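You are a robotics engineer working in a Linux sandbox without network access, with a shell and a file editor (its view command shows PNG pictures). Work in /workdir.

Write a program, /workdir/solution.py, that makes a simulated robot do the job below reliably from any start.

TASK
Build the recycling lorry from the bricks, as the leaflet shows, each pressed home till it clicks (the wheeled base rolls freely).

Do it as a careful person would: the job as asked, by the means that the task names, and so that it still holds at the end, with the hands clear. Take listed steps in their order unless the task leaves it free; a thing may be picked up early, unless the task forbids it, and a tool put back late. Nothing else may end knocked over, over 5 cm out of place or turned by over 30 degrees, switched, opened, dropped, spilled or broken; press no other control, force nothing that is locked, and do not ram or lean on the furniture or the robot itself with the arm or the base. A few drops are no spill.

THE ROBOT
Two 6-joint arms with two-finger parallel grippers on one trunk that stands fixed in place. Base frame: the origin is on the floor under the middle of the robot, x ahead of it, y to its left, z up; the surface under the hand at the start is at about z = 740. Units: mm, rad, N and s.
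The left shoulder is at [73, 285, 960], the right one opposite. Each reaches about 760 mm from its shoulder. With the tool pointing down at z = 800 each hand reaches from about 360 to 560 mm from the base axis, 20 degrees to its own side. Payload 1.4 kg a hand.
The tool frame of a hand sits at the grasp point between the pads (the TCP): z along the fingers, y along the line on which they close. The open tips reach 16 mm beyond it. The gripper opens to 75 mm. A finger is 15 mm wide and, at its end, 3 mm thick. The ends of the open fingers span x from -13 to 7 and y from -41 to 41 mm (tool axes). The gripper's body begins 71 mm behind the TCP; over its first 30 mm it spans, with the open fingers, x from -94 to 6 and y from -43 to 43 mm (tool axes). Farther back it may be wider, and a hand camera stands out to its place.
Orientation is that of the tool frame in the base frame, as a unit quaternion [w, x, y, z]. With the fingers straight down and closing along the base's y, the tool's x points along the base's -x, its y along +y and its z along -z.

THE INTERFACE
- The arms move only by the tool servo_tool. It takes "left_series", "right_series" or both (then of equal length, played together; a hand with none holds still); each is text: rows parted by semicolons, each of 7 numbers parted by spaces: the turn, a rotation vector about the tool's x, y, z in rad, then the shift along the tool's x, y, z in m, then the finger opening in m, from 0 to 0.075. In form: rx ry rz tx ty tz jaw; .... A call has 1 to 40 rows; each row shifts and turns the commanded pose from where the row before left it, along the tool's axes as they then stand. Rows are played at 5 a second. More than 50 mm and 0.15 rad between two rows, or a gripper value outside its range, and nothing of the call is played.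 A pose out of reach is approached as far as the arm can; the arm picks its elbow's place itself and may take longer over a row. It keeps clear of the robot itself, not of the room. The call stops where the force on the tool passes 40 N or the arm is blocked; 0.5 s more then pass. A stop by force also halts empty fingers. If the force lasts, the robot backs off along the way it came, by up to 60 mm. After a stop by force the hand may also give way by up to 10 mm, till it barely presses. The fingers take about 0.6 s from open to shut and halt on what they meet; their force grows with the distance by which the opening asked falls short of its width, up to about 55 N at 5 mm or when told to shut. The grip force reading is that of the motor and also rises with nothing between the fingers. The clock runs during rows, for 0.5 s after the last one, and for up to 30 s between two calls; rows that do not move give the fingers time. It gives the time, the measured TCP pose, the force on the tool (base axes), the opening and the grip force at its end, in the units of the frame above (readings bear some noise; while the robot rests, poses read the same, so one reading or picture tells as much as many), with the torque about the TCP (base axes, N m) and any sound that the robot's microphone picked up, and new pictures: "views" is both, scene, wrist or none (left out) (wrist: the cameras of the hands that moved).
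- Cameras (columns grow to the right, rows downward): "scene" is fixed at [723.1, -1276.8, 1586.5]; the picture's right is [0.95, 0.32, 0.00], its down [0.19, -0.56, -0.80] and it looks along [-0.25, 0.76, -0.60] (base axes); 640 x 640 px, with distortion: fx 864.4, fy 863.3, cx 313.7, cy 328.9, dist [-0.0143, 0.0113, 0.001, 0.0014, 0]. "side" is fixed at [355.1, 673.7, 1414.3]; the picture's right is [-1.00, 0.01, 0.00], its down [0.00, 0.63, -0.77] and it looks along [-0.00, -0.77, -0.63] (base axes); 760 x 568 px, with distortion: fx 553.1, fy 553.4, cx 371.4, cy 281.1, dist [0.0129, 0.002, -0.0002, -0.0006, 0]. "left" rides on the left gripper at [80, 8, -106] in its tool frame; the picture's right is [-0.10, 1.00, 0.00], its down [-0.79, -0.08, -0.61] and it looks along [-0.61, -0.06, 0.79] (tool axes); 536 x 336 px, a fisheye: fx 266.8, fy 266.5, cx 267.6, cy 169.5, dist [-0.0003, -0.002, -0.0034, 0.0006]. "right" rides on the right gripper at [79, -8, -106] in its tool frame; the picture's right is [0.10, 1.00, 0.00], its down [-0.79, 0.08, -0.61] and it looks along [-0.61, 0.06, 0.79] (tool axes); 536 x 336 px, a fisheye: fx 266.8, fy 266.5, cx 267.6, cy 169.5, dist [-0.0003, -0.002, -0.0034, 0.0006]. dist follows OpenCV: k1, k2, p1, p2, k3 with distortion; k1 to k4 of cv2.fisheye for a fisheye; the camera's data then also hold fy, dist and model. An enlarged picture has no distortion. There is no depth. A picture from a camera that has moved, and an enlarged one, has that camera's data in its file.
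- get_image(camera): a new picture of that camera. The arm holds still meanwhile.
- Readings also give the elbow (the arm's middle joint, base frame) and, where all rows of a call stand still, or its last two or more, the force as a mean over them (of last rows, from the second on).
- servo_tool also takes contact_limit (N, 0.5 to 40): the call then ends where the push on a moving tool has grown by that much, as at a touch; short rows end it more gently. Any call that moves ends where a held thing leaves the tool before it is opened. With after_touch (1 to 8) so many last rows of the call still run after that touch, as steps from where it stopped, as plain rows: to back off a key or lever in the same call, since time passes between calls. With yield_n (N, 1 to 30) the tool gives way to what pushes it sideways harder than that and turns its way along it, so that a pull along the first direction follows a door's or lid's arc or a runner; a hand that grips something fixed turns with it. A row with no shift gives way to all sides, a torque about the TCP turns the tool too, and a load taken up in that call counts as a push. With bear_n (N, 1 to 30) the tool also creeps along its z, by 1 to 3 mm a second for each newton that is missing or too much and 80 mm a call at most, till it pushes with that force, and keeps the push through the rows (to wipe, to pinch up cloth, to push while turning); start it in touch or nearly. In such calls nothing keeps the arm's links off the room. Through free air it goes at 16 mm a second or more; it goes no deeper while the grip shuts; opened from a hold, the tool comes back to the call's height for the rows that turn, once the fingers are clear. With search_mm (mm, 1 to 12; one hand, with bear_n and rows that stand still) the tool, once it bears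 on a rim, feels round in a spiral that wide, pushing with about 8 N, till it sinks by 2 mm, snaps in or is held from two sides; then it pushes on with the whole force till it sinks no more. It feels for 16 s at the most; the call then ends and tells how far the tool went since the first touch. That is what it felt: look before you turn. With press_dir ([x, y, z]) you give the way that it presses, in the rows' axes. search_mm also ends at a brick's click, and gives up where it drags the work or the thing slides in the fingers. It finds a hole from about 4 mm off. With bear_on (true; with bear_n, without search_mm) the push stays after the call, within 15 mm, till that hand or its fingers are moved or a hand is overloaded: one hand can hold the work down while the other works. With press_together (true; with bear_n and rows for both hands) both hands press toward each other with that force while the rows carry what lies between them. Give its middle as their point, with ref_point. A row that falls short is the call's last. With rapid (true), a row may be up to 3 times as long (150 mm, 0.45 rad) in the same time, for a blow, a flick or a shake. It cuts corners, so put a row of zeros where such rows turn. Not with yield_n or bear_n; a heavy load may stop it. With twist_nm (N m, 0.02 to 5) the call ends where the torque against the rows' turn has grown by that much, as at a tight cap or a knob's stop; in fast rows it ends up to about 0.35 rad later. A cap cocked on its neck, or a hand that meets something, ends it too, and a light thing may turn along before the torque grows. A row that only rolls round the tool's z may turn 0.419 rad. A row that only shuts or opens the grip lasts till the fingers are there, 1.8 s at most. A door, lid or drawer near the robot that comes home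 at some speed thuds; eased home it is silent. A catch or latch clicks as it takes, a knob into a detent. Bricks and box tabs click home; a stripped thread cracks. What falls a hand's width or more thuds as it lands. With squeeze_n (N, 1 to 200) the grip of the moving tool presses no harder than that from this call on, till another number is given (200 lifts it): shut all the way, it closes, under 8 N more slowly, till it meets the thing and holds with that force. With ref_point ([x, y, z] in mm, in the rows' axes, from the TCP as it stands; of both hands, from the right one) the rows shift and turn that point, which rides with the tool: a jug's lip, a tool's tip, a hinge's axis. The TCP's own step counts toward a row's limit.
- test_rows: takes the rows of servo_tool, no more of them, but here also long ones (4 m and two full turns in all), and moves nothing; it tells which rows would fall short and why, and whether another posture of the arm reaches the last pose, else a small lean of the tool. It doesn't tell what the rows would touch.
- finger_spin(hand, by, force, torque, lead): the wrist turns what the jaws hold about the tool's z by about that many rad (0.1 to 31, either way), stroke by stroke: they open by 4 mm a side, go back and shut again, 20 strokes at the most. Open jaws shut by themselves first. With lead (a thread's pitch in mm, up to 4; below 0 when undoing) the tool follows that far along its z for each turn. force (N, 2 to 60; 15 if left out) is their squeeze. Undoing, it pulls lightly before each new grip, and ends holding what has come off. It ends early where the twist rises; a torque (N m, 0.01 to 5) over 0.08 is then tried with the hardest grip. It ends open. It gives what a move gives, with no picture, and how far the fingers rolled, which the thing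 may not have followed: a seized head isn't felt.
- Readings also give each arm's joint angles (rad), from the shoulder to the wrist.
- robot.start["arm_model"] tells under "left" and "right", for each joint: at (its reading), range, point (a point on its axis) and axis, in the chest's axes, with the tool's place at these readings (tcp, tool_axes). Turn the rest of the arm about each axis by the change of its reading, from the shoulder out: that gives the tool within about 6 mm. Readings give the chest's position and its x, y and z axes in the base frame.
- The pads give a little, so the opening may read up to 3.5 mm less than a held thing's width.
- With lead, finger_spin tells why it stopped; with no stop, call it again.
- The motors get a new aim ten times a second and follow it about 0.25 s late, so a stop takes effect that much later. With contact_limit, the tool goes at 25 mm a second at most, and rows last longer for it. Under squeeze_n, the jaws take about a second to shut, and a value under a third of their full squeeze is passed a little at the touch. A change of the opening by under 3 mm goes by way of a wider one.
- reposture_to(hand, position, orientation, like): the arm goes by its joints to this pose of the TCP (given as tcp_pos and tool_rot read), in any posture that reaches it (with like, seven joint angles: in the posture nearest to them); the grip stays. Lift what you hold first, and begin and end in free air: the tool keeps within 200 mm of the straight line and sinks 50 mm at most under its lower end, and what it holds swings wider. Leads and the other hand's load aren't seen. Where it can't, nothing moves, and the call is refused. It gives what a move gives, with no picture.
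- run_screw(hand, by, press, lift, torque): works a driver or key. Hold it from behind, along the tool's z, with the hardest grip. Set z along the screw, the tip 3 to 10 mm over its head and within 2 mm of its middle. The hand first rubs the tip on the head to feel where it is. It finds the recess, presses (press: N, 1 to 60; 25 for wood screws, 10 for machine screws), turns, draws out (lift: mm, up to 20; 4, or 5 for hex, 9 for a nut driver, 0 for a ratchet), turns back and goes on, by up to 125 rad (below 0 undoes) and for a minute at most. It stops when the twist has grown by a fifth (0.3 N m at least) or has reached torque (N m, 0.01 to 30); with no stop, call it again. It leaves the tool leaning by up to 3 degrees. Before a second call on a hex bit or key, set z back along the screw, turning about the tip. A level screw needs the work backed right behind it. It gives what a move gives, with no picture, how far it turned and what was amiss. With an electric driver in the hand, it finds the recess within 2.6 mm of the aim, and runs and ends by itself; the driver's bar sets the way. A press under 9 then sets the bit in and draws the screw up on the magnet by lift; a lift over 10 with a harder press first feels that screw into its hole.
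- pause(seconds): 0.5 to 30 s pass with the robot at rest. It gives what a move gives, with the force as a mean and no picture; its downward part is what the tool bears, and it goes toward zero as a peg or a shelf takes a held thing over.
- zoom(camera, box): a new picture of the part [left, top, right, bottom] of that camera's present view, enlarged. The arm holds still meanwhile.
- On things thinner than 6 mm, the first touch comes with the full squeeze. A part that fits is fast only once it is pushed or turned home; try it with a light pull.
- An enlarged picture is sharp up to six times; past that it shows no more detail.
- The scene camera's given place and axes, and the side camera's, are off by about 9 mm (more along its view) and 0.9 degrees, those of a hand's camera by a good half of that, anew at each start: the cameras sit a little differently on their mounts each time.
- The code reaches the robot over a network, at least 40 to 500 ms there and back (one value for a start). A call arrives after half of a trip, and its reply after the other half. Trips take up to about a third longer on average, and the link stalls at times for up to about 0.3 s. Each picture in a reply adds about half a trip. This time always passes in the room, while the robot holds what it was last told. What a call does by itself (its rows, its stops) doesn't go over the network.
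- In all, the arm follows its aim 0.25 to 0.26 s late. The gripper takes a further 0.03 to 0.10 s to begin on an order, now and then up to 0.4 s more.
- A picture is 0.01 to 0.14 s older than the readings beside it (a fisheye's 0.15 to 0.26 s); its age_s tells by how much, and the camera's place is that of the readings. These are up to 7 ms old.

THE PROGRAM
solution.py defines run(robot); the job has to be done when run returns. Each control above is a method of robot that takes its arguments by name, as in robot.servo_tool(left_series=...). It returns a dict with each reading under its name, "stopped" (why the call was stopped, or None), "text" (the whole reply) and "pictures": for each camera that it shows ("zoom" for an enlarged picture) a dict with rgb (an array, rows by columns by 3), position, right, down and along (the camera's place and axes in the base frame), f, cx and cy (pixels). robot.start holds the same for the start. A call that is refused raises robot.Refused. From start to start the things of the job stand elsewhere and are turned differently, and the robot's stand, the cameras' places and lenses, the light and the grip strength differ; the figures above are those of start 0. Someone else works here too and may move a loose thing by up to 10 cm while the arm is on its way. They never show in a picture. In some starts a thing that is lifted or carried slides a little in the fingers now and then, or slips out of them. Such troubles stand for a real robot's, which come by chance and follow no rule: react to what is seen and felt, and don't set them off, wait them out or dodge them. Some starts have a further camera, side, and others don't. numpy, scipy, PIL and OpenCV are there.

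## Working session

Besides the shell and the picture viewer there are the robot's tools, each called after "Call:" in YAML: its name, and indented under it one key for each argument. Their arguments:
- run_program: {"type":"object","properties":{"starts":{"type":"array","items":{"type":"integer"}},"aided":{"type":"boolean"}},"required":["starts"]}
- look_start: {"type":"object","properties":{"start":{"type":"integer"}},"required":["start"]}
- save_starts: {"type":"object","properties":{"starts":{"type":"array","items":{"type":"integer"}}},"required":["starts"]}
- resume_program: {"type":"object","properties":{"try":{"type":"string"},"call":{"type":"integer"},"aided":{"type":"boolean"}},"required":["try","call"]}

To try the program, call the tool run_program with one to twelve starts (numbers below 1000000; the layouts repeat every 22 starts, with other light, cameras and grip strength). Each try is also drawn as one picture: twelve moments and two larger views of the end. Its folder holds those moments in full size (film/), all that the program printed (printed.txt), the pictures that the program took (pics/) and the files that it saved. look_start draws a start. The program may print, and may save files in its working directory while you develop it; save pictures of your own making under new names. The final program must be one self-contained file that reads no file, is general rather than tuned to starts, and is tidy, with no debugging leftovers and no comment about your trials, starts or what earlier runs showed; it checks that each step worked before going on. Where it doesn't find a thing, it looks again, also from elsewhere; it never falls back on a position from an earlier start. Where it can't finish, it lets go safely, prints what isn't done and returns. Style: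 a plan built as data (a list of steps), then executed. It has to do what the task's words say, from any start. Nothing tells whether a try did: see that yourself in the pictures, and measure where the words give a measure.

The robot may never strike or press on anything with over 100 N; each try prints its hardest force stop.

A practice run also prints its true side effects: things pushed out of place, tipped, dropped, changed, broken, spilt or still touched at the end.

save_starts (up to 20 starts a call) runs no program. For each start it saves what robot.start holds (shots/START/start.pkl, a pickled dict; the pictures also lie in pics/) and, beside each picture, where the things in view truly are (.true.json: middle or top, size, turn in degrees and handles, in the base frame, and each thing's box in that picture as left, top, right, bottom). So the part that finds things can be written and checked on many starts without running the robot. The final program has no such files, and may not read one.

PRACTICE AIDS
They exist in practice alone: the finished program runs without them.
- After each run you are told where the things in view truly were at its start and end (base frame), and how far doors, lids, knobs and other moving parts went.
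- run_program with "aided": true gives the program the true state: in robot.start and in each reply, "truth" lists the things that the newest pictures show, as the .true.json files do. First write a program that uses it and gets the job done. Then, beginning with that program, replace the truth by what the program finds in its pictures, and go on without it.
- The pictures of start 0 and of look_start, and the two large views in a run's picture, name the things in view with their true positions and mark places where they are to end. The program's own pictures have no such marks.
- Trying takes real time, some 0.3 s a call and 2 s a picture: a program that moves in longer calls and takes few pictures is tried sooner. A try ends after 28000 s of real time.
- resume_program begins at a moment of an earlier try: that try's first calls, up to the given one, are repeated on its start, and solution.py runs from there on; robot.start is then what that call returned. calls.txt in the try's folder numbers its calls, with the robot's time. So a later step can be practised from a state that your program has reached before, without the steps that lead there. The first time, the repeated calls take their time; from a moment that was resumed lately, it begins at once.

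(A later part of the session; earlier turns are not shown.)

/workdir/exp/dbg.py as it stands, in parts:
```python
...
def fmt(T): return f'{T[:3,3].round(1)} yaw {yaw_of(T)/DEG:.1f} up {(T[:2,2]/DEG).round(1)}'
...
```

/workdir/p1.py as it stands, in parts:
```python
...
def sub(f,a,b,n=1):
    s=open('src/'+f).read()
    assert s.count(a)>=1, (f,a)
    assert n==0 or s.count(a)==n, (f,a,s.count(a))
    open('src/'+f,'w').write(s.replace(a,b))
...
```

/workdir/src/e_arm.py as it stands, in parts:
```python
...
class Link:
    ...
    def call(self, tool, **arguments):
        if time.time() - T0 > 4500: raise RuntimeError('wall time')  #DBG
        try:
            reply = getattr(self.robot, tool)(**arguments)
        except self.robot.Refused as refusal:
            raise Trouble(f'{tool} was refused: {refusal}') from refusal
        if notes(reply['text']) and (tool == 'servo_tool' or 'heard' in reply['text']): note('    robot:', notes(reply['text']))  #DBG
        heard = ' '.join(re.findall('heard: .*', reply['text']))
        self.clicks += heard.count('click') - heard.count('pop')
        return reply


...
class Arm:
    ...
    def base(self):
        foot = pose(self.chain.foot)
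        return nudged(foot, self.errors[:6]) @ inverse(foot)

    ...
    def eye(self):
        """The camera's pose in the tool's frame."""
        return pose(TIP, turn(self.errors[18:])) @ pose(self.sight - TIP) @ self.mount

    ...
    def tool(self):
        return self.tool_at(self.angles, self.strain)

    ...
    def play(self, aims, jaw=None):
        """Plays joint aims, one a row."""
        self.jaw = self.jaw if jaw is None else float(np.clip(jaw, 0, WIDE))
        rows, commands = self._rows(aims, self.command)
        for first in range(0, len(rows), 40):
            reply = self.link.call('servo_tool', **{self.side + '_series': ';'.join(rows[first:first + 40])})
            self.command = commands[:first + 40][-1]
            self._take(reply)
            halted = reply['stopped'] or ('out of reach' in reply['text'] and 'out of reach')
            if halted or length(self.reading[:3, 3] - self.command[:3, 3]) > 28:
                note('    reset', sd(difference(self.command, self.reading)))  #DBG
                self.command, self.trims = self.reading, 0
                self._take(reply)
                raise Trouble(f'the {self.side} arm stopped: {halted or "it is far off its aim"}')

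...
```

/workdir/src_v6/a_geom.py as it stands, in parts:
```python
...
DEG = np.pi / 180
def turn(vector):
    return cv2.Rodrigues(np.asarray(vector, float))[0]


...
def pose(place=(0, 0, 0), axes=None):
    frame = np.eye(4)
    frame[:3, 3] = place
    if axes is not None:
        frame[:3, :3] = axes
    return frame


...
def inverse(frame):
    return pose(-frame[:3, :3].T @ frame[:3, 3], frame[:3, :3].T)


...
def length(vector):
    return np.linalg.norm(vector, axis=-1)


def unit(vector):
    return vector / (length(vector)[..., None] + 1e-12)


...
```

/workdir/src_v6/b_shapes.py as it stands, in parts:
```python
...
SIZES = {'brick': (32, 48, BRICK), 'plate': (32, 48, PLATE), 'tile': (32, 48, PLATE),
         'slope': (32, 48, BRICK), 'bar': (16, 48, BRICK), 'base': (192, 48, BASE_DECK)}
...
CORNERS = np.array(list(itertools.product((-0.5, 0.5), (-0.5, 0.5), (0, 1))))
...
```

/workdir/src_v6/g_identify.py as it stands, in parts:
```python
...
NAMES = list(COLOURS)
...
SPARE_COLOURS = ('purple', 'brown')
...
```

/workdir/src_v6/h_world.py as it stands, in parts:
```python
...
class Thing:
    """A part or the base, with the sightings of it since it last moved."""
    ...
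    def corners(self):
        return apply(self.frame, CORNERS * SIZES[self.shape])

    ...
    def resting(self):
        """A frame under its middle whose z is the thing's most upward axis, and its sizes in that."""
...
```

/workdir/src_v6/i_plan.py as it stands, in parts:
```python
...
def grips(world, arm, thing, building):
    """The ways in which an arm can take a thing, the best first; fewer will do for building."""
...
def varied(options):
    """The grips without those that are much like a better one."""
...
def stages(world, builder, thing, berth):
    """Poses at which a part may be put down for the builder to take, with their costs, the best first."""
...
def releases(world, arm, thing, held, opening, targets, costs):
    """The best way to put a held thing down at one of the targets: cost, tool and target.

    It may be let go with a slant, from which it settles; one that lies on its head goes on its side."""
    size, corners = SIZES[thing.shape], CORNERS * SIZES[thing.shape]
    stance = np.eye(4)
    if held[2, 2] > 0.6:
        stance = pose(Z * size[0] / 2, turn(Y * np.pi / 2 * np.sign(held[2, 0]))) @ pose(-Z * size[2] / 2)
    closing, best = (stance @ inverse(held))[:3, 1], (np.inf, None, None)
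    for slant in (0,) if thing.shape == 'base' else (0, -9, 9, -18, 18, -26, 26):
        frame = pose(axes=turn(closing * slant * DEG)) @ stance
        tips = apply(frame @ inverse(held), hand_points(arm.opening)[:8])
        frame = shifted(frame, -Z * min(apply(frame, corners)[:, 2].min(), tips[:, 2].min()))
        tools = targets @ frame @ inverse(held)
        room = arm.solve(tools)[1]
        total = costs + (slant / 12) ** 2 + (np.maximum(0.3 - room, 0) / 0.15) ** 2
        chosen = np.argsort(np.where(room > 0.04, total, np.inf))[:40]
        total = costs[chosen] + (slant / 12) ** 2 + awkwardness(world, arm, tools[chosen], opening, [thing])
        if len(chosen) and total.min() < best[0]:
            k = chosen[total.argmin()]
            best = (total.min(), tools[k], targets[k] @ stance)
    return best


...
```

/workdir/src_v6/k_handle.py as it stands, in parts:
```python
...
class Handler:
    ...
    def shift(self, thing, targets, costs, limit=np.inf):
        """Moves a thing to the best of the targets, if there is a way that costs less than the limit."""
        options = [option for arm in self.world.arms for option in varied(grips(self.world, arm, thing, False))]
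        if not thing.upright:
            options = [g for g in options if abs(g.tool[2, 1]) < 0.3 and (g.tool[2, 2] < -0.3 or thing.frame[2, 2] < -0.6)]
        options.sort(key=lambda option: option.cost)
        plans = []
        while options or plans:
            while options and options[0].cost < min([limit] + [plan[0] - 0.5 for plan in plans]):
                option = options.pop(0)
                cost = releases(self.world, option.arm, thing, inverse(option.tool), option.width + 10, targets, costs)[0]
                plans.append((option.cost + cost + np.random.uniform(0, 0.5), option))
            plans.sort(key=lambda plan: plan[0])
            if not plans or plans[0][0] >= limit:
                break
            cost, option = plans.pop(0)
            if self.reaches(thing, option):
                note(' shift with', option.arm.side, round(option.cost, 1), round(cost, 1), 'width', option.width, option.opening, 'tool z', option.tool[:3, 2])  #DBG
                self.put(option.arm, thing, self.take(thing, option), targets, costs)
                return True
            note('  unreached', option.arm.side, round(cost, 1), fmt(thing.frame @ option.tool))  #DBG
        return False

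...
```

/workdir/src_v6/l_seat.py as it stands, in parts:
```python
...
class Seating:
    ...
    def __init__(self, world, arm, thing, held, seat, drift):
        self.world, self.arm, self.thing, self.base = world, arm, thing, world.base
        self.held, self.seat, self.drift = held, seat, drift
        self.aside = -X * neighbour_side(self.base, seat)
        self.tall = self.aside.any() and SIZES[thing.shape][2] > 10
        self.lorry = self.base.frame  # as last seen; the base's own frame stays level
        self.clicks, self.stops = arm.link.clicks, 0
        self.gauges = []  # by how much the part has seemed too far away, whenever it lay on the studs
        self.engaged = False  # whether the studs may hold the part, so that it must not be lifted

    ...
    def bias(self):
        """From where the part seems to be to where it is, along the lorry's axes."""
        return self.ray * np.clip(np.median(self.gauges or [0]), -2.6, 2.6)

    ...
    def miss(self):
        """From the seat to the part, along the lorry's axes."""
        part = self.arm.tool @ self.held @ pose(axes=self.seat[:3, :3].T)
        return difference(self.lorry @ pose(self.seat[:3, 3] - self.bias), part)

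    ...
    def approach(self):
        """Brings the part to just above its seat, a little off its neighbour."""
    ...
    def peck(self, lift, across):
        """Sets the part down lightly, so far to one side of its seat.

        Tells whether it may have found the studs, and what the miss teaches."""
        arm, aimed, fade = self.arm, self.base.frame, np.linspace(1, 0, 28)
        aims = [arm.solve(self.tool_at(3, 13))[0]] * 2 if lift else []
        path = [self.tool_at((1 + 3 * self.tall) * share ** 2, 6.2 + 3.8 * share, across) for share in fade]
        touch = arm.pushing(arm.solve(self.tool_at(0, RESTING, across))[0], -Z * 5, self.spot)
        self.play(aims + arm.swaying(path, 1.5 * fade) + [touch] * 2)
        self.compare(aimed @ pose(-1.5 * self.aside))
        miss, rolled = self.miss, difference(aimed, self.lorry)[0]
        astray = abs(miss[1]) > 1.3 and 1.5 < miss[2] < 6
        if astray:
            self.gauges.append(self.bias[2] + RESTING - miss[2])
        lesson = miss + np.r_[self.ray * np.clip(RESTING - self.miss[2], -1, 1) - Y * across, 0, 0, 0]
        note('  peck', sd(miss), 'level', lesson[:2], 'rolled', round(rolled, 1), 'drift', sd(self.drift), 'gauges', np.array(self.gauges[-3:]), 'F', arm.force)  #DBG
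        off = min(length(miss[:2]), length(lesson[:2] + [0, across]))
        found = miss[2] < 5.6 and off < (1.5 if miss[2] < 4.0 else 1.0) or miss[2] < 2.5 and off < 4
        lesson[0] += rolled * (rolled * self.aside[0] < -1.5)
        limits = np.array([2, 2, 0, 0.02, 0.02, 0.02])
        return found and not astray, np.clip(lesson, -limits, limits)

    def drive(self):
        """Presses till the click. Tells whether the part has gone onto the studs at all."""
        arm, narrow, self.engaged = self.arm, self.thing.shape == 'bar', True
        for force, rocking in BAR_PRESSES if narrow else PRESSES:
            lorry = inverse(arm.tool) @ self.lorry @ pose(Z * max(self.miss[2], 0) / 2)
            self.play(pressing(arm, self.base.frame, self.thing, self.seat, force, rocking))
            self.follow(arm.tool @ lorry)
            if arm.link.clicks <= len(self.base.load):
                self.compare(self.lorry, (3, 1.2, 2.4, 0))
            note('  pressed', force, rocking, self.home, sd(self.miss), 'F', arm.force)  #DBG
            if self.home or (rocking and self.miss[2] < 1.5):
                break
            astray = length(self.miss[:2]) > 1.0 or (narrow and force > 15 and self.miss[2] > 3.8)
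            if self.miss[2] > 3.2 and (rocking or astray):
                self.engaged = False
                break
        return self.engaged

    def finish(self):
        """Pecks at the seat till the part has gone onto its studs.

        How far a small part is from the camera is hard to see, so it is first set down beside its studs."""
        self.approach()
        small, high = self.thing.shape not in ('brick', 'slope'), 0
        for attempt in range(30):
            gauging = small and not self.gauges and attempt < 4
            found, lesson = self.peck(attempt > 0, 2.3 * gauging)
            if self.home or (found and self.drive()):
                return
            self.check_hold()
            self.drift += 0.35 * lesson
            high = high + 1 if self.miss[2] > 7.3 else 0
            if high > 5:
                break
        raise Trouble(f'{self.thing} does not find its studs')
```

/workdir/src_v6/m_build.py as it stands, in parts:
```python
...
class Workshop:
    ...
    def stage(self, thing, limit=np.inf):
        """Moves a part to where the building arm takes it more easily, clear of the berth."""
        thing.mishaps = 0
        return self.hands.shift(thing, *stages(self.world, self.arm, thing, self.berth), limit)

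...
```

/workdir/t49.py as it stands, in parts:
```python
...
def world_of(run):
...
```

```bash
cd /workdir; sed -n 655,705p runs/032_start158/log.txt | cut -c1-180; cat > t62.py <<'E'
from t49 import *
def note(*a): pass
w=world_of('032_start158'); W=w.world; print(w.arm.side, W.mat)
W.things=[x for x in W.things if x.shape in('base',) or x.colour in SPARE_COLOURS]
W.base.frame=w.berth; print(fmt(w.berth))
z=unit(np.array([0.25,-0.968,0])); 
def lying(x,y,ang,flip=1):
    z=np.array([np.cos(ang),np.sin(ang),0]); X_=Z*flip; 
    # bar: x = 16 wide axis, y = 48 long axis
    return pose([x,y,749+7.9],np.c_[X_,np.cross(z,X_),z])
print(SIZES['bar'])
t=Thing('bar',lying(397,-562,np.arctan2(-.968,.25))); t.misfits[NAMES.index('orange')]=-9; t.weight=1; W.things.append(t)
print(fmt(t.frame), t.corners[:,2].min(), t.resting()[1])
for arm in W.arms:
    gs=grips(W,arm,t,False); print(arm.side,len(gs))
    v=varied(gs)
    print(' varied',len(v))
    ok=[g for g in v if abs(g.tool[2, 1]) < 0.3 and (g.tool[2, 2] < -0.3 or t.frame[2, 2] < -0.6)]
    okall=[g for g in gs if abs(g.tool[2, 1]) < 0.3 and (g.tool[2, 2] < -0.3 or t.frame[2, 2] < -0.6)]
    print(' ok',len(ok),len(okall))
    for g in okall[:10]: print(round(g.cost,1),g.tool[2,:3].round(2),releases(W,arm,t,inverse(g.tool),g.width+10,*stages(W,w.arm,t,w.berth))[0])
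E
python3 t62.py
```

```text
[220]     robot: ['heard: click']
[220]   pressed 35 0 True [-0.62 -0.83  2.5 ] [-0.2 -0.5 -0.2] F [-4.6 -1.1 -0.1]
[220]     slots [   0. -156. -206. -168. -166.  -78. -192.] 320
[221]   sight 6 0.77 [-0.6  -1.24  0.77] [-0.1  0.2 -0.2]
[221]   DONE home False 17 off berth [-29.13   4.46   1.46] [0.6 0.  0.1]
[221] ===== orange bar 88.0 76.80000000000001 [ 396.9 -561.8  748.8] yaw 37.5 up [ 14.3 -55.5] cpu 166 wall 4004
[221]  direct inf
[221]  TROUBLE no way was found to take the orange bar
[221] look from right [ 335.  -535.7  970. ] yaw -135.2 up [-0.3  0.9]
[221]   bumps 0.01 [142. 133. 128.] [140.  132.5 127. ]
[221]   study 0.59 bar orange 0.81 53 1.0 True [ 395.4 -561.4  748.9] yaw 21.8 up [ 14.7 -55.4] [10.58  6.65]
[221]  direct inf
[221]  TROUBLE no way was found to take the orange bar
[221] look from right [ 333.  -478.8  977.1] yaw 135.8 up [0.  0.3]
[221]   rings -0.43 72 0.19
[221]   study 0.72 bar orange 0.86 77 1.0 True [ 397.  -561.5  749.3] yaw 78.8 up [ 14.5 -55.4] [2.97 0.23]
[221]  direct inf
[221]  TROUBLE no way was found to take the orange bar
[221] look from right [ 284.9 -598.6  973.7] yaw 164.7 up [16.2 -3.9]
[221]   study 0.61 bar orange 0.69 53 1.0 False [ 393.9 -562.2  758.9] yaw 39.9 up [ 13.9 -55.5] [4.53 2.56]
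[221] look from right [ 371.5 -419.5  972.8] yaw 135.4 up [ 11.9 -11.8]
[221]   rings -0.61 72 0.19
[221]   study 1.02 bar orange 0.86 78 1.0 True [ 399.8 -564.1  749. ] yaw 94.5 up [ 14.6 -55.4] [5.46 0.4 ]
[221]  direct inf
[221]  TROUBLE no way was found to take the orange bar
[221] look from right [ 333.2 -536.9  977.4] yaw -134.9 up [ 0.1 -0.8]
[221]   bumps 0.0 [128. 120. 113.] [130.5 122.  116.5]
[221]   study 0.53 bar orange 0.82 54 1.0 True [ 396.5 -561.9  749.7] yaw 46.4 up [ 14.7 -55.4] [8.36 5.39]
[221]  direct inf
[221]  TROUBLE no way was found to take the orange bar
[221] look from right [ 333.5 -480.2  976.8] yaw 135.9 up [ 0.  -0.3]
[221]   rings -0.44 72 0.17
[221]   study 0.74 bar orange 0.85 77 1.0 True [ 398.  -563.2  749.9] yaw 89.6 up [ 14.5 -55.4] [2.91 0.2 ]
[221]  direct inf
[221]  TROUBLE no way was found to take the orange bar
[221] look from right [ 283.6 -597.7  972.1] yaw 164.8 up [15.9 -4.2]
[221]   study 0.58 bar orange 0.64 46 1.0 False [ 400.4 -562.4  749.2] yaw 129.5 up [ 14.3 -55.5] [4.3  2.21]
[221] look from right [ 372.7 -420.1  973.4] yaw 135.2 up [ 11.9 -11.6]
[221]   rings -0.61 72 0.21
[221]   study 1.03 bar orange 0.86 78 1.0 True [ 399.7 -563.7  748.8] yaw 93.5 up [ 14.6 -55.4] [5.34 0.37]
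[221]  direct inf
[221]  TROUBLE no way was found to take the orange bar
[221] look from right [ 333.4 -536.   977.9] yaw -135.0 up [ 0.3 -0.9]
[221]   bumps -0.0 [128. 122. 116.] [137.5 129.5 125. ]
[221]   study 0.56 bar orange 0.81 52 1.0 True [ 396.6 -562.1  749.8] yaw 59.3 up [ 14.6 -55.4] [8.82 5.89]
[221]  direct inf
[221]  TROUBLE no way was found to take the orange bar
[221] look from right [ 332.  -480.8  976.5] yaw 135.7 up [ 0.1 -0.3]
[221]   rings -0.44 72 0.18
[221]   study 0.76 bar orange 0.85 76 1.0 True [ 398.2 -563.2  749.4] yaw 97.5 up [ 14.5 -55.4] [2.66 0.26]
[221]  direct inf
right (390.87, -148.35, 0.01, 131.43, 394.49, 749.0)
[ 435.8 -196.8  749. ] yaw 94.3 up [0. 0.]
(16, 48, 19.2)
[ 397.  -562.   756.9] yaw 0.0 up [ 14.33 -55.48] 748.9 [19.2 48.  16. ]
left 0
 varied 0
 ok 0 0
right 316
 varied 34
 ok 0 0
```

```bash
cd /workdir; grep -n "orange bar" runs/032_start167/log.txt | head -3; awk '/===== orange bar/{f=1} f' runs/032_start167/log.txt | grep -v "trim\|slots" | head -34 | cut -c1-190; for s in 154 168 172 175 156 170 144 169 164; do echo == $s; awk '/===== orange bar/{f=1} f' runs/032_start$s/log.txt | grep "peck\|pressed\|pop" | cut -c1-150 | head -9; done
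```

```text
138:[0] thing orange bar 4 427 [ 539.2 -366.7  749. ] yaw 134.1 up [-0.  0.] [inf]
735:[243] ===== orange bar 88.0 76.80000000000001 [ 539.3 -367.2  748.9] yaw 133.9 up [-0.  0.] cpu 191 wall 4209
764:[257]  TROUBLE the orange bar is not where it was
[243] ===== orange bar 88.0 76.80000000000001 [ 539.3 -367.2  748.9] yaw 133.9 up [-0.  0.] cpu 191 wall 4209
[243]  direct 0.0
[244]   sight 14 0.88 [-2.38  1.98 -0.38] [-0.2  0.4  0. ]
[244]   rings 0.84 72 0.76
[245]   watch 0.75 [ 0.16 -0.13  0.55] [-0.1  0.  -0. ]
[245]   at grip [-1.35 -1.07 -1.06] force [-3.2  0.5  0.2]
[246]   held 0.73 [-0.45  1.69 -1.2 ] [ 0.2 -1.2 -0.2] opening 46.8
[246]   tips [1.43 0.06 5.89] lean -13
[247]     cmp 0.65 0.76 held [-0.13  0.02  0.05] [-0.   0.1  0. ] lorry [ 1.77 -0.73  0.38] [ 0.1 -0.2 -0. ]
[248]     cmp 0.68 0.71 held [-0.02 -0.05 -0.04] [-0.  0. -0.] lorry [0.6  0.05 0.72] [0.  0.  0.2]
[249]     cmp 0.65 0.69 held [ 0.07 -0.01 -0.09] [ 0.  -0.1  0. ] lorry [-0.86  0.31  0.14] [ 0.1 -0.2 -0. ]
[249]   peck [0.67 2.73 1.36] [ 0.4  0.2 -0.1] level [1.66 0.5 ] rolled -0.6 drift [0.01 1.97 0.  ] [0.3 0.  0. ] gauges [] F [ 0.7 -0.5  4.2]
[250]     cmp 0.64 0.69 held [ 0.02  0.01 -0.03] [ 0.  -0.1 -0. ] lorry [-0.03  0.03 -0.84] [-0.   0.1  0. ]
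[250]   pressed 14 0 False [0.72 2.71 1.49] [ 0.4 -0.  -0.1] F [-1.  -1.6  1.6]
[251]     cmp 0.65 0.68 held [ 0.03  0.01 -0.01] [ 0.  -0.1  0. ] lorry [ 0.09  0.08 -0.41] [-0.   0.3 -0.1]
[251]   pressed 18 0 False [0.65 2.65 1.14] [ 0.5 -0.4 -0. ] F [0.4 1.  3.8]
[252]     cmp 0.63 0.63 held [ 0.01  0.01 -0.01] [ 0.  -0.1  0. ] lorry [-1.04  0.01 -2.53] [-0.1  0.5  0.1]
[252]   pressed 22 8 False [1.68 2.64 3.1 ] [ 0.5 -1.  -0.1] F [0.4 0.5 4. ]
[253]     cmp 0.68 0.68 held [ 0.03  0.   -0.01] [ 0.  -0.1 -0. ] lorry [0.91 0.02 0.25] [ 0.1  0.1 -0. ]
[253]   pressed 26 10 False [0.79 2.62 1.29] [ 0.4 -1.2 -0. ] F [0.5 0.4 4.5]
[254]   sight 6 0.73 [-2.51  1.37  0.99] [ 0.2 -0.2 -0.2]
[254]   DONE home False 17 off berth [-49.94   7.19   2.34] [ 0.4 -0.3  0.5]
[255]   sight 14 0.81 [ 3.25 -0.55 -1.76] [ 0.2 -0.5  0.2]
[256]   sight 5 0.0 [-0.55  0.08  5.47] [-7.3 -6.8 -4.9]
[257]   sight 30 0.0 [ -3.18   0.78 -15.67] [1.7 0.3 1.1]
[257]  TROUBLE the orange bar is not where it was
[257] look from right [ 377.4 -177.2  969.4] yaw 165.7 up [-0.9  0. ]
[257]   bumps -0.01 [36. 50. 43.] [23.5 38.  31. ]
[257]   study 0.76 bar orange 0.81 52 1.0 True [ 404.5 -131.3  757.6] yaw 121.9 up [-22.2  52.8] [5.73 0.49]
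[257]   study 0.59 tile grey 0.7 45 1.0 True [ 732.8 -247.2  759. ] yaw 81.0 up [0.5 7.1] [1.86 1.39]
[257]  direct inf
[257]  shift with left 1.5 1.8 width 48.0 64.0 tool z [ 0.62  0.   -0.79]
[258]   sight 14 0.8 [-0.15  0.07 -1.77] [0.5 1.1 0.2]
[258]   rings 0.9 72 0.59
== 154
[207]   peck [-0.88  2.84  3.79] [ 0.2  0.2 -0.1] level [-0.88  0.54] rolled -0.8 drift [-0.62  1.29  0.  ] [ 0.3 -0.  -0.2] gauges [0.76] F [ 1.6 -0.
[208]   peck [-0.21 -0.06  3.43] [-0.2 -0.  -0.1] level [-1.19 -0.13] rolled -0.6 drift [-0.92  1.48  0.  ] [ 0.3  0.  -0.2] gauges [0.76] F [ 0.6 -0.
[208]   pressed 14 0 True [-0.23 -0.06  1.71] [-0.2 -0.  -0.1] F [-0.3  0.1  2. ]
== 168
[232]   peck [-0.4   2.3   4.51] [-0.3 -0.1  0.1] level [-0.4 -0. ] rolled -0.3 drift [-0.36  0.27  0.  ] [ 0.2  0.  -0.1] gauges [0.04] F [2.  1.1 5.
[233]   peck [-0.58  0.67  4.53] [-0.   0.1  0. ] level [-0.59  0.67] rolled 0.3 drift [-0.51  0.27  0.  ] [ 0.1  0.  -0.1] gauges [0.04] F [-1.2  0.1
[234]   pressed 14 0 False [-0.39 -0.08  1.69] [-0.4 -1.3 -0.2] F [-2.4 -1.6  0.8]
[234]     robot: ['heard: click, pop']
[235]   pressed 18 0 False [ 0.09 -0.07  0.47] [-0.2  0.3 -0.1] F [-1.8 -1.   3.5]
[235]   pressed 22 8 True [ 0.09 -0.07  0.24] [-0.2  0.3 -0.1] F [-1.3 -1.3  3.7]
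== 172
[245]   peck [-1.39  1.79  3.28] [-0.1  0.2  0.1] level [-1.39 -0.51] rolled -1.3 drift [ 0.51 -0.97  0.  ] [-0.   0.3 -0.1] gauges [1.27] F [ 0.2 -0.
[246]   peck [-2.55 -0.37  4.88] [-0.2  0.   0.2] level [-2.25 -0.35] rolled 1.8 drift [ 0.03 -1.14  0.  ] [-0.1  0.4 -0. ] gauges [1.27] F [ 1.2 -0.2
[247]   peck [ 0.49 -0.39  5.25] [ 0.4 -0.3 -0.4] level [ 1.12 -0.34] rolled -0.4 drift [-0.67 -1.27  0.  ] [-0.1  0.4  0. ] gauges [1.27] F [-1.3 -0.
[248]   pressed 14 0 False [ 0.51 -0.41  5.19] [ 0.6 -0.2 -0.5] F [ 0.6 -0.1  2.8]
[249]   pressed 18 0 False [ 0.52 -0.43  5.15] [ 0.7 -0.  -0.5] F [-1.   0.1  5.3]
[250]   peck [-0.47 -0.06  3.44] [-0.4  0.2 -0.3] level [-1.38 -0.12] rolled -0.5 drift [-0.28 -1.38  0.  ] [-0.   0.3 -0.1] gauges [1.27] F [-1.7  1.
[250]   pressed 14 0 True [-0.5  -0.07  1.72] [-0.4  0.2 -0.3] F [2.4 0.2 3.2]
== 175
[212]   peck [0.64 3.53 3.85] [0.7 0.1 0.4] level [0.64 1.23] rolled -0.4 drift [-0.53  0.28  0.  ] [-0.1  0.1 -0.1] gauges [0.7] F [1.7 1.  4.4]
[213]   peck [-0.23 -0.06  3.36] [ 0.2 -0.1 -0. ] level [-1.13 -0.2 ] rolled 0.6 drift [-0.31  0.71  0.  ] [0.2 0.1 0.1] gauges [0.7] F [-0.7 -0.7  3.
[213]   pressed 14 0 True [-0.24 -0.06  1.68] [ 0.2 -0.1 -0. ] F [-2.6 -1.3 -0.7]
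== 156
[208]   peck [-1.7   2.7   4.67] [ 0.  -1.2 -0.3] level [-1.7  0.4] rolled -0.7 drift [-0.23  1.44  0.  ] [ 0.1 -0.   0.1] gauges [-0.12] F [0.6 0.6 4
[209]   peck [-1.09  2.52  3.51] [0.5 0.5 0.1] level [-1.6   2.47] rolled -0.2 drift [-0.83  1.58  0.  ] [ 0.1 -0.4  0. ] gauges [-0.12  0.91] F [0.4 
[210]   peck [0.17 0.14 3.43] [ 0.3  0.3 -0. ] level [-0.8   0.03] rolled 1.5 drift [-1.39  2.28  0.  ] [ 0.3 -0.2  0. ] gauges [-0.12  0.91] F [1.7 0
[210]   pressed 14 0 True [0.16 0.13 1.71] [ 0.3  0.3 -0. ] F [-2.1 -0.2  0.7]
== 170
[281]   peck [-1.45  1.88  3.64] [ 0.6  0.5 -0.4] level [-1.45 -0.42] rolled 0.3 drift [0.03 1.24 0.  ] [-0.3 -0.1  0.1] gauges [0.91] F [-1.3 -0.4  3
[282]   peck [-0.25 -0.07  3.54] [0.2 0.2 0.1] level [-1.21 -0.13] rolled 1.4 drift [-0.48  1.09  0.  ] [-0.1  0.1  0. ] gauges [0.91] F [1.2 0.  1.9]
[282]   pressed 14 0 True [-0.27 -0.07  1.77] [0.2 0.2 0.1] F [-2.6 -0.4  0.3]
== 144
[215]   peck [-0.27  1.8   4.23] [-0.1  0.1 -0.1] level [-0.27 -0.5 ] rolled 0.2 drift [-0.21  2.29  0.  ] [0.5 0.2 0. ] gauges [0.32] F [2.4 1.2 6.5]
[216]   peck [-0.18 -0.15  3.12] [-0.2  0.2 -0.1] level [-1.38 -0.23] rolled -0.4 drift [-0.31  2.11  0.  ] [ 0.5  0.2 -0. ] gauges [0.32] F [1.3 0.2 
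[216]   pressed 14 0 True [-0.18 -0.15  1.56] [-0.2  0.2 -0.1] F [-4.  -1.   0.7]
== 169
[214]   peck [-1.66  1.22  3.76] [-0.   0.2  0.2] level [-2.61 -1.13] rolled -0.4 drift [ 0.8  -1.35  0.  ] [-0.4  0.1 -0.4] gauges [] F [ 0.5 -0.9  4
[215]   peck [-1.79  1.2   3.76] [-0.1 -0.1 -0. ] level [-2.75 -1.15] rolled -0.1 drift [ 0.1  -1.75  0.  ] [-0.4  0.2 -0.3] gauges [] F [-1.  -0.4  4
[216]   peck [-0.91  2.27  3.85] [-0.  -0.1  0.1] level [-0.91 -0.03] rolled 0.0 drift [-0.6  -2.15  0.  ] [-0.5  0.2 -0.3] gauges [0.7] F [3.4 0.4 4.
[217]   peck [-0.53 -0.08  3.28] [ 0.1 -0.1 -0.1] level [-1.74 -0.16] rolled 0.7 drift [-0.91 -2.16  0.  ] [-0.5  0.1 -0.3] gauges [0.7] F [-0.5 -0.6 
[217]   pressed 14 0 True [-0.54 -0.08  1.64] [ 0.1 -0.1 -0.1] F [ 4.2 -0.3  2.1]
== 164
[215]   peck [-1.42  2.93  2.18] [ 0.3 -1.9 -0.1] level [-1.42  0.63] rolled 0.1 drift [-0.22  0.24  0.  ] [-0.1  0.2 -0.1] gauges [2.37] F [-1.9  0.2
[216]   peck [ 2.53 -0.14  4.65] [-0.1  0.3  0.1] level [ 2.43 -0.15] rolled -1.2 drift [-0.72  0.46  0.  ] [ 0.  -0.2 -0.1] gauges [2.37] F [-0.2 -0.
[217]   peck [-0.12 -0.11  5.09] [-0.4  0.2  0. ] level [-0.63 -0.15] rolled -1.0 drift [-0.02  0.4   0.  ] [-0.  -0.1 -0. ] gauges [2.37] F [-0.8  0.
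[218]   pressed 14 0 False [-0.14 -0.15  5.06] [-0.3 -0.2  0. ] F [0.6 0.9 3.7]
[218]   pressed 18 0 True [-0.05 -0.15  2.53] [-0.3 -0.2  0. ] F [0.1 0.8 1.8]
```

```bash
cd /workdir; cat > t63.py <<'E'
from p1 import *
sub('src/e_arm.py', "            if halted or length(self.reading[:3, 3] - self.command[:3, 3]) > 28:\n",
"            behind = length(self.reading[:3, 3] - self.command[:3, 3]) > 28 and abs(self.aim - self.angles).max() > 0.08\n            if halted or behind:\n")
sub('src/e_arm.py', "> 4500: raise", "> 6600: raise")
sub('src/l_seat.py', "np.clip(np.median(self.gauges or [0]), -2.6, 2.6)", "np.clip(np.median(self.gauges or [0]), -2.6, 4.0)")
sub('src/l_seat.py', "        self.tall = self.aside.any() and SIZES[thing.shape][2] > 10\n", "        self.tall = self.aside.any() and SIZES[thing.shape][2] > 10\n        self.small = thing.shape not in ('brick', 'slope')  # so that its distance is hard to see\n")
sub('src/l_seat.py', "astray = abs(miss[1]) > 1.3 and 1.5 < miss[2] < 6", "astray = abs(miss[1]) > 1.3 and (-1.0 if self.small else 1.5) < miss[2] < 6")
sub('src/l_seat.py', """            if self.home or (rocking and self.miss[2] < 1.5):
                break
            astray = length(self.miss[:2]) > 1.0 or (narrow and force > 15 and self.miss[2] > 3.8)
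            if self.miss[2] > 3.2 and (rocking or astray):
                self.engaged = False
                break
""", """            miss = self.miss
            beside = self.small and abs(miss[1]) > 1.8
            if self.home or (rocking and miss[2] < 1.5 and not beside):
                break
            astray = length(miss[:2]) > 1.0 or (narrow and force > 15 and miss[2] > 3.8)
            if beside or (miss[2] > 3.2 and (rocking or astray)):
                self.engaged = False
                break
""")
sub('src/l_seat.py', """        How far a small part is from the camera is hard to see, so it is first set down beside its studs.\"\"\"
        self.approach()
        small, high = self.thing.shape not in ('brick', 'slope'), 0
        for attempt in range(30):
            gauging = small and""", """        A small part is first set down beside its studs, where its height is known.\"\"\"
        self.approach()
        high = 0
        for attempt in range(30):
            gauging = self.small and""")
sub('src/i_plan.py', """    It may be let go with a slant, from which it settles; one that lies on its head goes on its side.\"\"\"
    size, corners = SIZES[thing.shape], CORNERS * SIZES[thing.shape]
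    stance = np.eye(4)
    if held[2, 2] > 0.6:
        stance = pose(Z * size[0] / 2, turn(Y * np.pi / 2 * np.sign(held[2, 0]))) @ pose(-Z * size[2] / 2)
""", """    It may be let go with a slant, from which it settles. One that cannot be stood up with this grip
    goes on its side, with its studs toward the arm.\"\"\"
    size, corners = SIZES[thing.shape], CORNERS * SIZES[thing.shape]
    stance = np.eye(4)
    if not thing.upright and held[2, 2] > -0.3:
        axis = int(abs(held[1, 0]) > 0.7)
        tumble = turn(np.cross(Z, np.eye(3)[axis]) * np.sign(held[2, axis]) * np.pi / 2)
        stance = pose(Z * size[axis] / 2, tumble) @ pose(-Z * size[2] / 2)
        outward = unit(targets[:, :2, 3] - arm.chain.foot[:2])
        costs = costs + 12 + 3 * (outward * (targets @ stance)[:, :2, 2]).sum(axis=1)
""")
sub('src/k_handle.py', "options = [g for g in options if abs(g.tool[2, 1]) < 0.3 and (g.tool[2, 2] < -0.3 or thing.frame[2, 2] < -0.6)]", "options = [option for option in options if abs(option.tool[2, 1]) < 0.3]")
E
python3 t63.py; cat p1.py; cat > t62.py <<'E'
from t49 import *
import time
def note(*a): pass
w=world_of('032_start158'); W=w.world; print(w.arm.side, W.mat)
W.things=[x for x in W.things if x.shape in('base',) or x.colour in SPARE_COLOURS]
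W.base.frame=w.berth
def lying(x,y,ang,flip=1):
    z=np.array([np.cos(ang),np.sin(ang),0]); X_=Z*flip; 
    return pose([x,y,749+7.9],np.c_[X_,np.cross(z,X_),z])
t=Thing('bar',None); t.misfits[NAMES.index('orange')]=-9; t.weight=1; W.things.append(t)
w.hands.reaches=lambda *a: True
for x,y,a in [(397,-562,-75),(397,-562,0),(397,-562,90),(500,100,0),(520,-100,30),(300,250,90),(230,-100,0),(230,-100,180),(600,-350,0),(600,-350,170)]:
    t.frame=lying(x,y,a*DEG); print('--',x,y,a)
    for step in range(4):
        res=[]; t0=time.time()
        w.hands.take=lambda thing,o: res.append(o) or inverse(o.tool)
        w.hands.put=lambda arm,thing,held,tg,c: res.append(releases(w.world,arm,thing,held,res[0].width+10,tg,c))
        w.stage(t)
        if not res: print('  none'); break
        t.frame=res[1][2]
        print('  ',res[0].arm.side,round(res[0].cost,1),res[0].tool[2,:3].round(2),round(res[1][0],1),fmt(t.frame),'cpu',round(time.time()-t0,1))
        if t.upright: break
E
python3 t62.py
```

```text
import re
def sub(f,a,b,n=1):
    s=open('src/'+f).read()
    assert s.count(a)>=1, (f,a)
    assert n==0 or s.count(a)==n, (f,a,s.count(a))
    open('src/'+f,'w').write(s.replace(a,b))
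def between(f,start,end,new):
    s=open('src/'+f).read(); i=s.index(start); j=s.index(end,i) if end else len(s)
    open('src/'+f,'w').write(s[:i]+new+s[j:])
right (390.87, -148.35, 0.01, 131.43, 394.49, 749.0)
-- 397 -562 -75
  none
-- 397 -562 0
  none
-- 397 -562 90
[0]  shift with right 0.9 1.5 width 48.0 64.0 tool z [-0.71  0.   -0.71]
   right 0.9 [ 0.71  0.   -0.71] 0.6 [ 308.44 -492.    749.  ] yaw -150.0 up [0. 0.] cpu 0.5
-- 500 100 0
  none
-- 520 -100 30
  none
-- 300 250 90
[0]  shift with left 1.3 2.7 width 48.0 64.0 tool z [-0.71  0.   -0.71]
   left 1.3 [ 0.71  0.   -0.71] 1.0 [290.44 138.   749.  ] yaw 90.0 up [0. 0.] cpu 1.0
-- 230 -100 0
[0]  shift with right 1.1 3.3 width 48.0 64.0 tool z [-0.91 -0.   -0.41]
   right 1.1 [-0.91  0.   -0.41] 2.2 [ 416.44 -456.    749.  ] yaw -150.0 up [0. 0.] cpu 0.8
-- 230 -100 180
  none
-- 600 -350 0
  none
-- 600 -350 170
  noneTraceback (most recent call last):
  File "/workdir/t63.py", line 2, in <module>
    sub('src/e_arm.py', "            if halted or length(self.reading[:3, 3] - self.command[:3, 3]) > 28:\n",
    ~~~^^^^^^^^^^^^^^^^^^^^^^^^^^^^^^^^^^^^^^^^^^^^^^^^^^^^^^^^^^^^^^^^^^^^^^^^^^^^^^^^^^^^^^^^^^^^^^^^^^^^^^
    "            behind = length(self.reading[:3, 3] - self.command[:3, 3]) > 28 and abs(self.aim - self.angles).max() > 0.08\n            if halted or behind:\n")
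    ^^^^^^^^^^^^^^^^^^^^^^^^^^^^^^^^^^^^^^^^^^^^^^^^^^^^^^^^^^^^^^^^^^^^^^^^^^^^^^^^^^^^^^^^^^^^^^^^^^^^^^^^^^^^^^^^^^^^^^^^^^^^^^^^^^^^^^^^^^^^^^^^^^^^^^^^^^^^^^^
  File "/workdir/p1.py", line 3, in sub
    s=open('src/'+f).read()
      ~~~~^^^^^^^^^^
FileNotFoundError: [Errno 2] No such file or directory: 'src/src/e_arm.py'
```

```bash
cd /workdir; sed -i "s#sub('src/#sub('#" t63.py; python3 t63.py && python3 t62.py | grep -v "shift with"
```

```text
right (390.87, -148.35, 0.01, 131.43, 394.49, 749.0)
-- 397 -562 -75
   right 0.0 [-0.98  0.    0.21] 11.3 [ 290.44 -230.4   757.  ] yaw 90.0 up [ -0.  -57.3] cpu 1.6
   right 0.9 [ 0.71  0.   -0.71] 0.6 [ 308.44 -492.    749.  ] yaw -150.0 up [0. 0.] cpu 2.1
-- 397 -562 0
   right 0.1 [-1.  0.  0.] 10.9 [ 290.44 -194.4   757.  ] yaw 90.0 up [ -0.  -57.3] cpu 1.7
   right 1.1 [-0.91  0.   -0.41] 2.2 [ 416.44 -456.    749.  ] yaw -150.0 up [0. 0.] cpu 2.9
-- 397 -562 90
   right 0.9 [ 0.71  0.   -0.71] 0.6 [ 308.44 -492.    749.  ] yaw -150.0 up [0. 0.] cpu 1.3
-- 500 100 0
   left 0.0 [-0.98  0.    0.21] 11.3 [285.64  75.69 757.  ] yaw -120.0 up [28.65 49.62] cpu 1.8
   left 0.9 [ 0.71  0.   -0.71] 1.0 [290.44 138.   749.  ] yaw 90.0 up [0. 0.] cpu 2.8
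-- 520 -100 30
   right 0.1 [-0.91  0.    0.41] 11.6 [352.75  61.2  757.  ] yaw -30.0 up [-49.62  28.65] cpu 0.9
   right 0.9 [ 0.71 -0.   -0.71] 0.6 [ 308.44 -492.    749.  ] yaw -150.0 up [0. 0.] cpu 2.9
-- 300 250 90
   left 1.3 [ 0.71  0.   -0.71] 1.0 [290.44 138.   749.  ] yaw 90.0 up [0. 0.] cpu 2.6
-- 230 -100 0
   right 1.1 [-0.91  0.   -0.41] 2.2 [ 416.44 -456.    749.  ] yaw -150.0 up [0. 0.] cpu 1.5
-- 230 -100 180
   left 0.5 [0.98 0.   0.21] 9.0 [352.75  97.2  757.  ] yaw -30.0 up [-49.62  28.65] cpu 1.5
   right 0.9 [ 0.71 -0.   -0.71] 0.6 [ 308.44 -492.    749.  ] yaw -150.0 up [0. 0.] cpu 3.1
-- 600 -350 0
  none
-- 600 -350 170
  none
```

```bash
cd /workdir; cat build.sh; cat src/a_geom.py src/j_survey.py
```

```text
#!/bin/bash
# build.sh : debug build ; build.sh final : tidy build ; build.sh FILE : debug build with FILE in place of z_main
cd /workdir
if [ "$1" = final ]; then cat src/*.py | grep -v '#DBG' > solution.py
else cat src/a_*.py exp/dbg.py src/[b-y]_*.py ${1:-src/z_main.py} > solution.py; fi
python3 -m py_compile solution.py && wc -l solution.py
"""Builds the recycling lorry of the leaflet from loose bricks."""
import contextlib
import itertools
import re

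import cv2
import numpy as np
from scipy.spatial.transform import Rotation


# ------------------------------------------------------------------ geometry (mm, rad)

X, Y, Z = np.eye(3)
DEG = np.pi / 180


def turn(vector):
    return cv2.Rodrigues(np.asarray(vector, float))[0]


def turn_of(matrix):
    return Rotation.from_matrix(matrix).as_rotvec()


def pose(place=(0, 0, 0), axes=None):
    frame = np.eye(4)
    frame[:3, 3] = place
    if axes is not None:
        frame[:3, :3] = axes
    return frame


def flat(x, y, z, yaw=0.0):
    return pose((x, y, z), turn(Z * yaw))


def inverse(frame):
    return pose(-frame[:3, :3].T @ frame[:3, 3], frame[:3, :3].T)


def apply(frame, points):
    return np.asarray(points, float) @ frame[:3, :3].T + frame[:3, 3]


def carried(frames, points):
    """Points that ride with a frame, for each of many poses of it."""
    return points @ frames[:, :3, :3].transpose(0, 2, 1) + frames[:, None, :3, 3]


def shifted(frame, offset):
    return pose(frame[:3, 3] + offset, frame[:3, :3])


def nudged(frame, step):
    """The frame after a shift (step[:3]) and a turn (step[3:]) along its own axes."""
    return frame @ pose(step[:3], turn(step[3:]))


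def difference(start, end):
    """The step for nudged() that leads from one frame to another."""
    relative = inverse(start) @ end
    return np.r_[relative[:3, 3], turn_of(relative[:3, :3])]


def yaw_of(frame):
    return np.arctan2(frame[1, 0], frame[0, 0])


def tilt_of(frame):
    return np.arccos(np.clip(frame[2, 2], -1, 1))


def wrap(angle, period=2 * np.pi):
    return (angle + period / 2) % period - period / 2


def length(vector):
    return np.linalg.norm(vector, axis=-1)


def unit(vector):
    return vector / (length(vector)[..., None] + 1e-12)


def box_gap(points, box):
    """The distance from points to an upright box that reaches down to the floor (below 0 inside).

    A box is given by x, y, yaw, half length, half width and top."""
    x, y, yaw, half_x, half_y, top = box
    local = (points - [x, y, top]) @ turn(Z * yaw)
    over = np.concatenate([abs(local[..., :2]) - [half_x, half_y], local[..., 2:]], axis=-1)
    return length(np.maximum(over, 0)) + np.minimum(over.max(axis=-1), 0)


def side_gap(points, box):
    """The same as seen from above."""
    return box_gap(points * [1, 1, 0], box)


# ------------------------------------------------------------------ looking over the table

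CELLS = np.array([(x, y, BOARD + 11) for x in range(190, 760, 20) for y in range(-720, 440, 20)], float)


class Scout:
    """Finds the things with the hand cameras."""

    def __init__(self, world):
        self.world = world
        self.working = None
        self.vantages = []  # arm, tool and the cells that it shows
        self.visited = []  # the places of the tool from which it has looked
        self.base_hint = None

    def park(self, arm):
        goal = hand_pose([290, 330, 965], 0.2) if arm.side == 'left' else hand_pose([240, -480, 965], -0.7)
        arm.play(way(self.world, arm, goal))

    def engage(self, arm):
        """Gives the room over the table to this arm."""
        if self.working is not arm:
            for other in self.world.arms:
                if other is not arm:
                    self.park(other)
            self.working = arm

    def prepare(self, arm):
        """Finds how the camera sits on the hand, and lists the poses to look from."""
        self.engage(arm)
        views = []
        for x, y in ((310, 290), (400, 220), (320, 130), (410, 310), (380, 150), (350, 330)):
            arm.play(way(self.world, arm, hand_pose([x, y if arm.sign > 0 else -y - 120, 925])), WIDE)
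            views.append(arm.look_at_tips())
            if len(views) > 2 and arm.fit_tips(views):
                break
        note('sight', arm.side, len(views), arm.sight)  #DBG
        places = itertools.product(range(240, 620, 45), range(-100, 380, 60) if arm.sign > 0 else range(-660, 120, 60),
                                   (890, 960), (-45, -15, 15, 45), (0, 18))
        tools = np.array([hand_pose([x, y, z], yaw * DEG, lean * DEG) for x, y, z, yaw, lean in places])
        tools = tools[(arm.solve(tools)[1] > 0.15) & (abs(apply(inverse(pose(arm.chain.foot)), tools[:, :3, 3])[:, 1]) < 400)]
        for tool in tools:
            camera = tool @ arm.eye
            seen = apply(inverse(camera), CELLS)
            steep = unit(camera[:3, 3] - CELLS)[:, 2]
            shown = (arm.sees(seen) > 32) & (unit(seen)[:, 2] > 0.62) & (steep > 0.6) & (length(seen) < 450)
            if camera[0, 3] > 150:
                self.vantages.append((arm, tool, (shown * np.minimum(steep / 0.8, 1) ** 2).astype(np.float16)))
        return True

    def visit(self, weights, only=None):
        """Goes to the pose that shows most of the weighted cells; gives its arm and what it shows."""
        worth = np.array([shown @ weights * (1.0 if arm is self.working else 0.6) * (only in (None, arm))
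                          for arm, _, shown in self.vantages])
        for place in self.visited[-3:]:
            worth *= [1 - 0.3 * (abs(tool[:3, 3] - place).max() < 50) for _, tool, _ in self.vantages]
        for k in np.argsort(-worth)[:400]:
            arm, tool, shown = self.vantages[k]
            if worth[k] > 0 and self.world.gap(apply(tool, hand_points(WIDE))) > 22 and arm.allows([arm.solve(tool)[0]]):
                self.engage(arm)
                arm.play(way(self.world, arm, tool), WIDE)
                self.visited.append(tool[:3, 3])
                return arm, shown.astype(float)
        raise Trouble('no place is left to look from')

    def study(self, arm, stances=STANCES, enough=3, grounds=(BOARD,), behind=60):
        """Looks closely at whatever in the camera's picture may be a thing not yet seen so often."""
        world, overview = self.world, Overview(arm)
        world.overviews = world.overviews[-29:] + [overview]
        hints = [(*hint, ground) for ground in grounds for hint in overview.hints(arm.tool[:3, 3], 400, ground)]
        hints.sort(key=lambda hint: -hint[0])
        base = [hint for hint in hints if hint[1] == 'base' and hint[0] > 0.22][:1]
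        budget, eye, fresh = 18, arm.camera[:3, 3], []
        for strength, kind, place, yaw, ground in base + [hint for hint in hints if hint[1] == 'part' and hint[0] > 0.36]:
            ray = eye + np.outer(np.linspace(0.6, 1.05, 30), place - eye)
            known = [t for t in world.things if sum(seen[0] is arm for seen in t.sightings) >= enough + 2 * t.doubtful
                     or (t.shape == 'base' and kind == 'part')] if ground == BOARD else []
            if (budget == 0 or place[0] > world.far + behind or arm.sees(apply(inverse(arm.camera), place)) < 14
                    or any(box_gap(ray, box).min() < 3 for thing in known + fresh for box in thing.boxes())):
                continue
            budget -= 1
            view = arm.look(place, 125 if kind == 'base' else 48)
            shapes = ['base'] if kind == 'base' else shapes_for(view, place)
            weight, score, shape, seen = identify(view, place, yaw, {shape: stances[shape] for shape in shapes}, ground)
            if shape is None:
                continue
            if kind == 'base':
                self.base_hint = place
                seen, score = best_slot(view, Thing(shape, seen), seen)
            seen = stud_end(view, shape, seen) if score > 0.69 else seen
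            thing, costs = Thing(shape, arm.camera @ seen), colour_costs(view, shape, seen)
            thing.misfits += np.log1p(costs).sum(axis=0)
            faces = costs[:2 if score > 0.78 else 1, thing.misfits.argmin()]
            shown = np.mean(arm.sees(apply(seen, CORNERS * SIZES[shape])) > 0)
            if kind == 'base':
                good = shown == 1 and score > 0.5
            else:
                good = shown >= 0.75 and score > 0.69 and (faces < 7).any()
            if score > 0.6: note('  study', round(float(strength), 2), shape, thing.colour, round(score, 2), round(weight), shown, good, fmt(thing.frame), costs[:, thing.misfits.argmin()])  #DBG
            if good:
                world.add(view, shape, seen, max(weight, 10.0), thing.misfits)
                fresh.append(thing)
        world.calibrate((8, 4, 2, 1) if len(world.overviews) < 20 else (1,))

    def explore(self, wanted, done, looks, only=None, **options):
        """Looks from one place after another over the wanted cells, till done() says that it will do."""
        shown = np.zeros(len(CELLS))
        for _ in range(looks):
            weights = wanted() * 0.25 ** shown
            arm, cells = self.visit(weights, only)
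            note('look from', arm.side, fmt(arm.tool))  #DBG
            self.study(arm, **options)
            shown += cells
            if done(shown):
                return True
        return False

    def table(self, behind=10):
        """The weights of the cells in which things may lie, up to so far behind the board."""
        world = self.world
        weights = 1.0 * ((CELLS[:, 0] > world.near - 75) & (CELLS[:, 0] < world.far + behind))
        weights *= np.where((CELLS[:, 1] > -690) & (CELLS[:, 1] < 390), 1, 0.2)
        if world.base is None and self.base_hint is not None:
            weights += 8 * (length(CELLS - self.base_hint) < 110)
        return weights

    def survey(self, needs):
        """Finds all things; needs tells how many of each colour and shape there must be."""
        world = self.world

        def lacking():
            found = [thing.kind for thing in world.likely()]
            return [kind for kind in set(needs) if found.count(kind) < needs.count(kind)]

        def done(shown):
            world.find_mat()
            unseen = self.table() @ (shown < 0.3) / self.table().sum()
            note('  lacking', lacking(), 'unseen', round(unseen, 2), 'mat', np.array(world.mat or 0))  #DBG
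            spares = {thing.colour for thing in world.likely()} >= set(SPARE_COLOURS)
            return world.mat is not None and not lacking() and unseen < (0.1 if spares else 0.01)

        def about(things):
            return sum(1.0 * (length(CELLS - thing.middle) < 30) for thing in things) + 0.02 * self.table()

        def doubtful():
            return [thing for thing in world.likely() if thing.doubtful]

        self.explore(self.table, done, 34)
        for arm in world.arms:
            looks = sum(overview.arm is arm for overview in world.overviews)
            self.explore(lambda: about(world.likely()), lambda shown: False, 4 - looks, arm)
        if doubtful():
            self.explore(lambda: about(doubtful()), lambda shown: not doubtful(), 4)
        world.sort_out(needs + [(colour, 'brick') for colour in SPARE_COLOURS])
        missing, world.things = lacking(), world.likely()
        world.calibrate((2, 1, 1))
        world.find_mat()
        if missing or world.mat is None:
            raise Trouble('not found: ' + (', '.join(' '.join(kind) for kind in missing) or 'the board'))
        return True

    def seek(self, thing):
        """Finds a thing again that has been moved or dropped: near by, on top of others, or anywhere."""
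        world, place, tried = self.world, thing.middle, thing.tried
        world.moved(thing, thing.frame)
        old = [t for t in world.things if t is not thing]
        fitted = [Thing(t.shape, other.frame @ t.seat) for other in old for t in other.load if t.kind == thing.kind]
        twins = fitted + [t for t in old if t.kind == thing.kind]
        stances = {**STANCES, thing.shape: FALLEN.get(thing.shape, ANY_WAY)}

        def plausible(t):
            """What seems to lie behind the board may be a picture in the leaflet."""
            low = t.corners[:, 2].min() - TABLE
            shoved = low < 7 and abs(t.frame[2, :3]).max() > 0.99 and length(t.middle - place) < 140
            return (low > -7 and (t.middle[0] < world.far + 25 or shoved)
                    and all(box_gap(t.middle, box) > 0 for other in old for box in other.boxes())
                    and all(length(t.middle - twin.middle) > 24 for twin in twins))

        def found(shown=None):
            fresh = [t for t in world.things if t not in old and t.kind == thing.kind and plausible(t)]
            return max(fresh, key=lambda t: t.weight - length(t.middle - place), default=None)

        def nearby():
            return self.table(110) * np.exp(-0.5 * (length(CELLS - place) / 90) ** 2)

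        world.things, searches = list(old), ((nearby, 5, (0,)), (nearby, 3, (20, 36, 56, 76)), (self.table, 16, (0,)))
        try:
            for wanted, looks, heights in searches * 2:
                if self.explore(wanted, found, looks, stances=stances, enough=0,
                                grounds=BOARD + np.array(heights), behind=140):
                    break
            twin = found()
        finally:
            world.things = old + [thing]
        if twin is None:
            raise Missing(f'{thing} is nowhere to be seen')
        world.niches.append((twin.corners[:, 0].max() + 14, twin.middle[1]))
        thing.tried = tried if length(twin.middle - place) < 10 else []
        thing.frame, thing.sightings, thing.lost = thing.like(twin.frame), [], False
```

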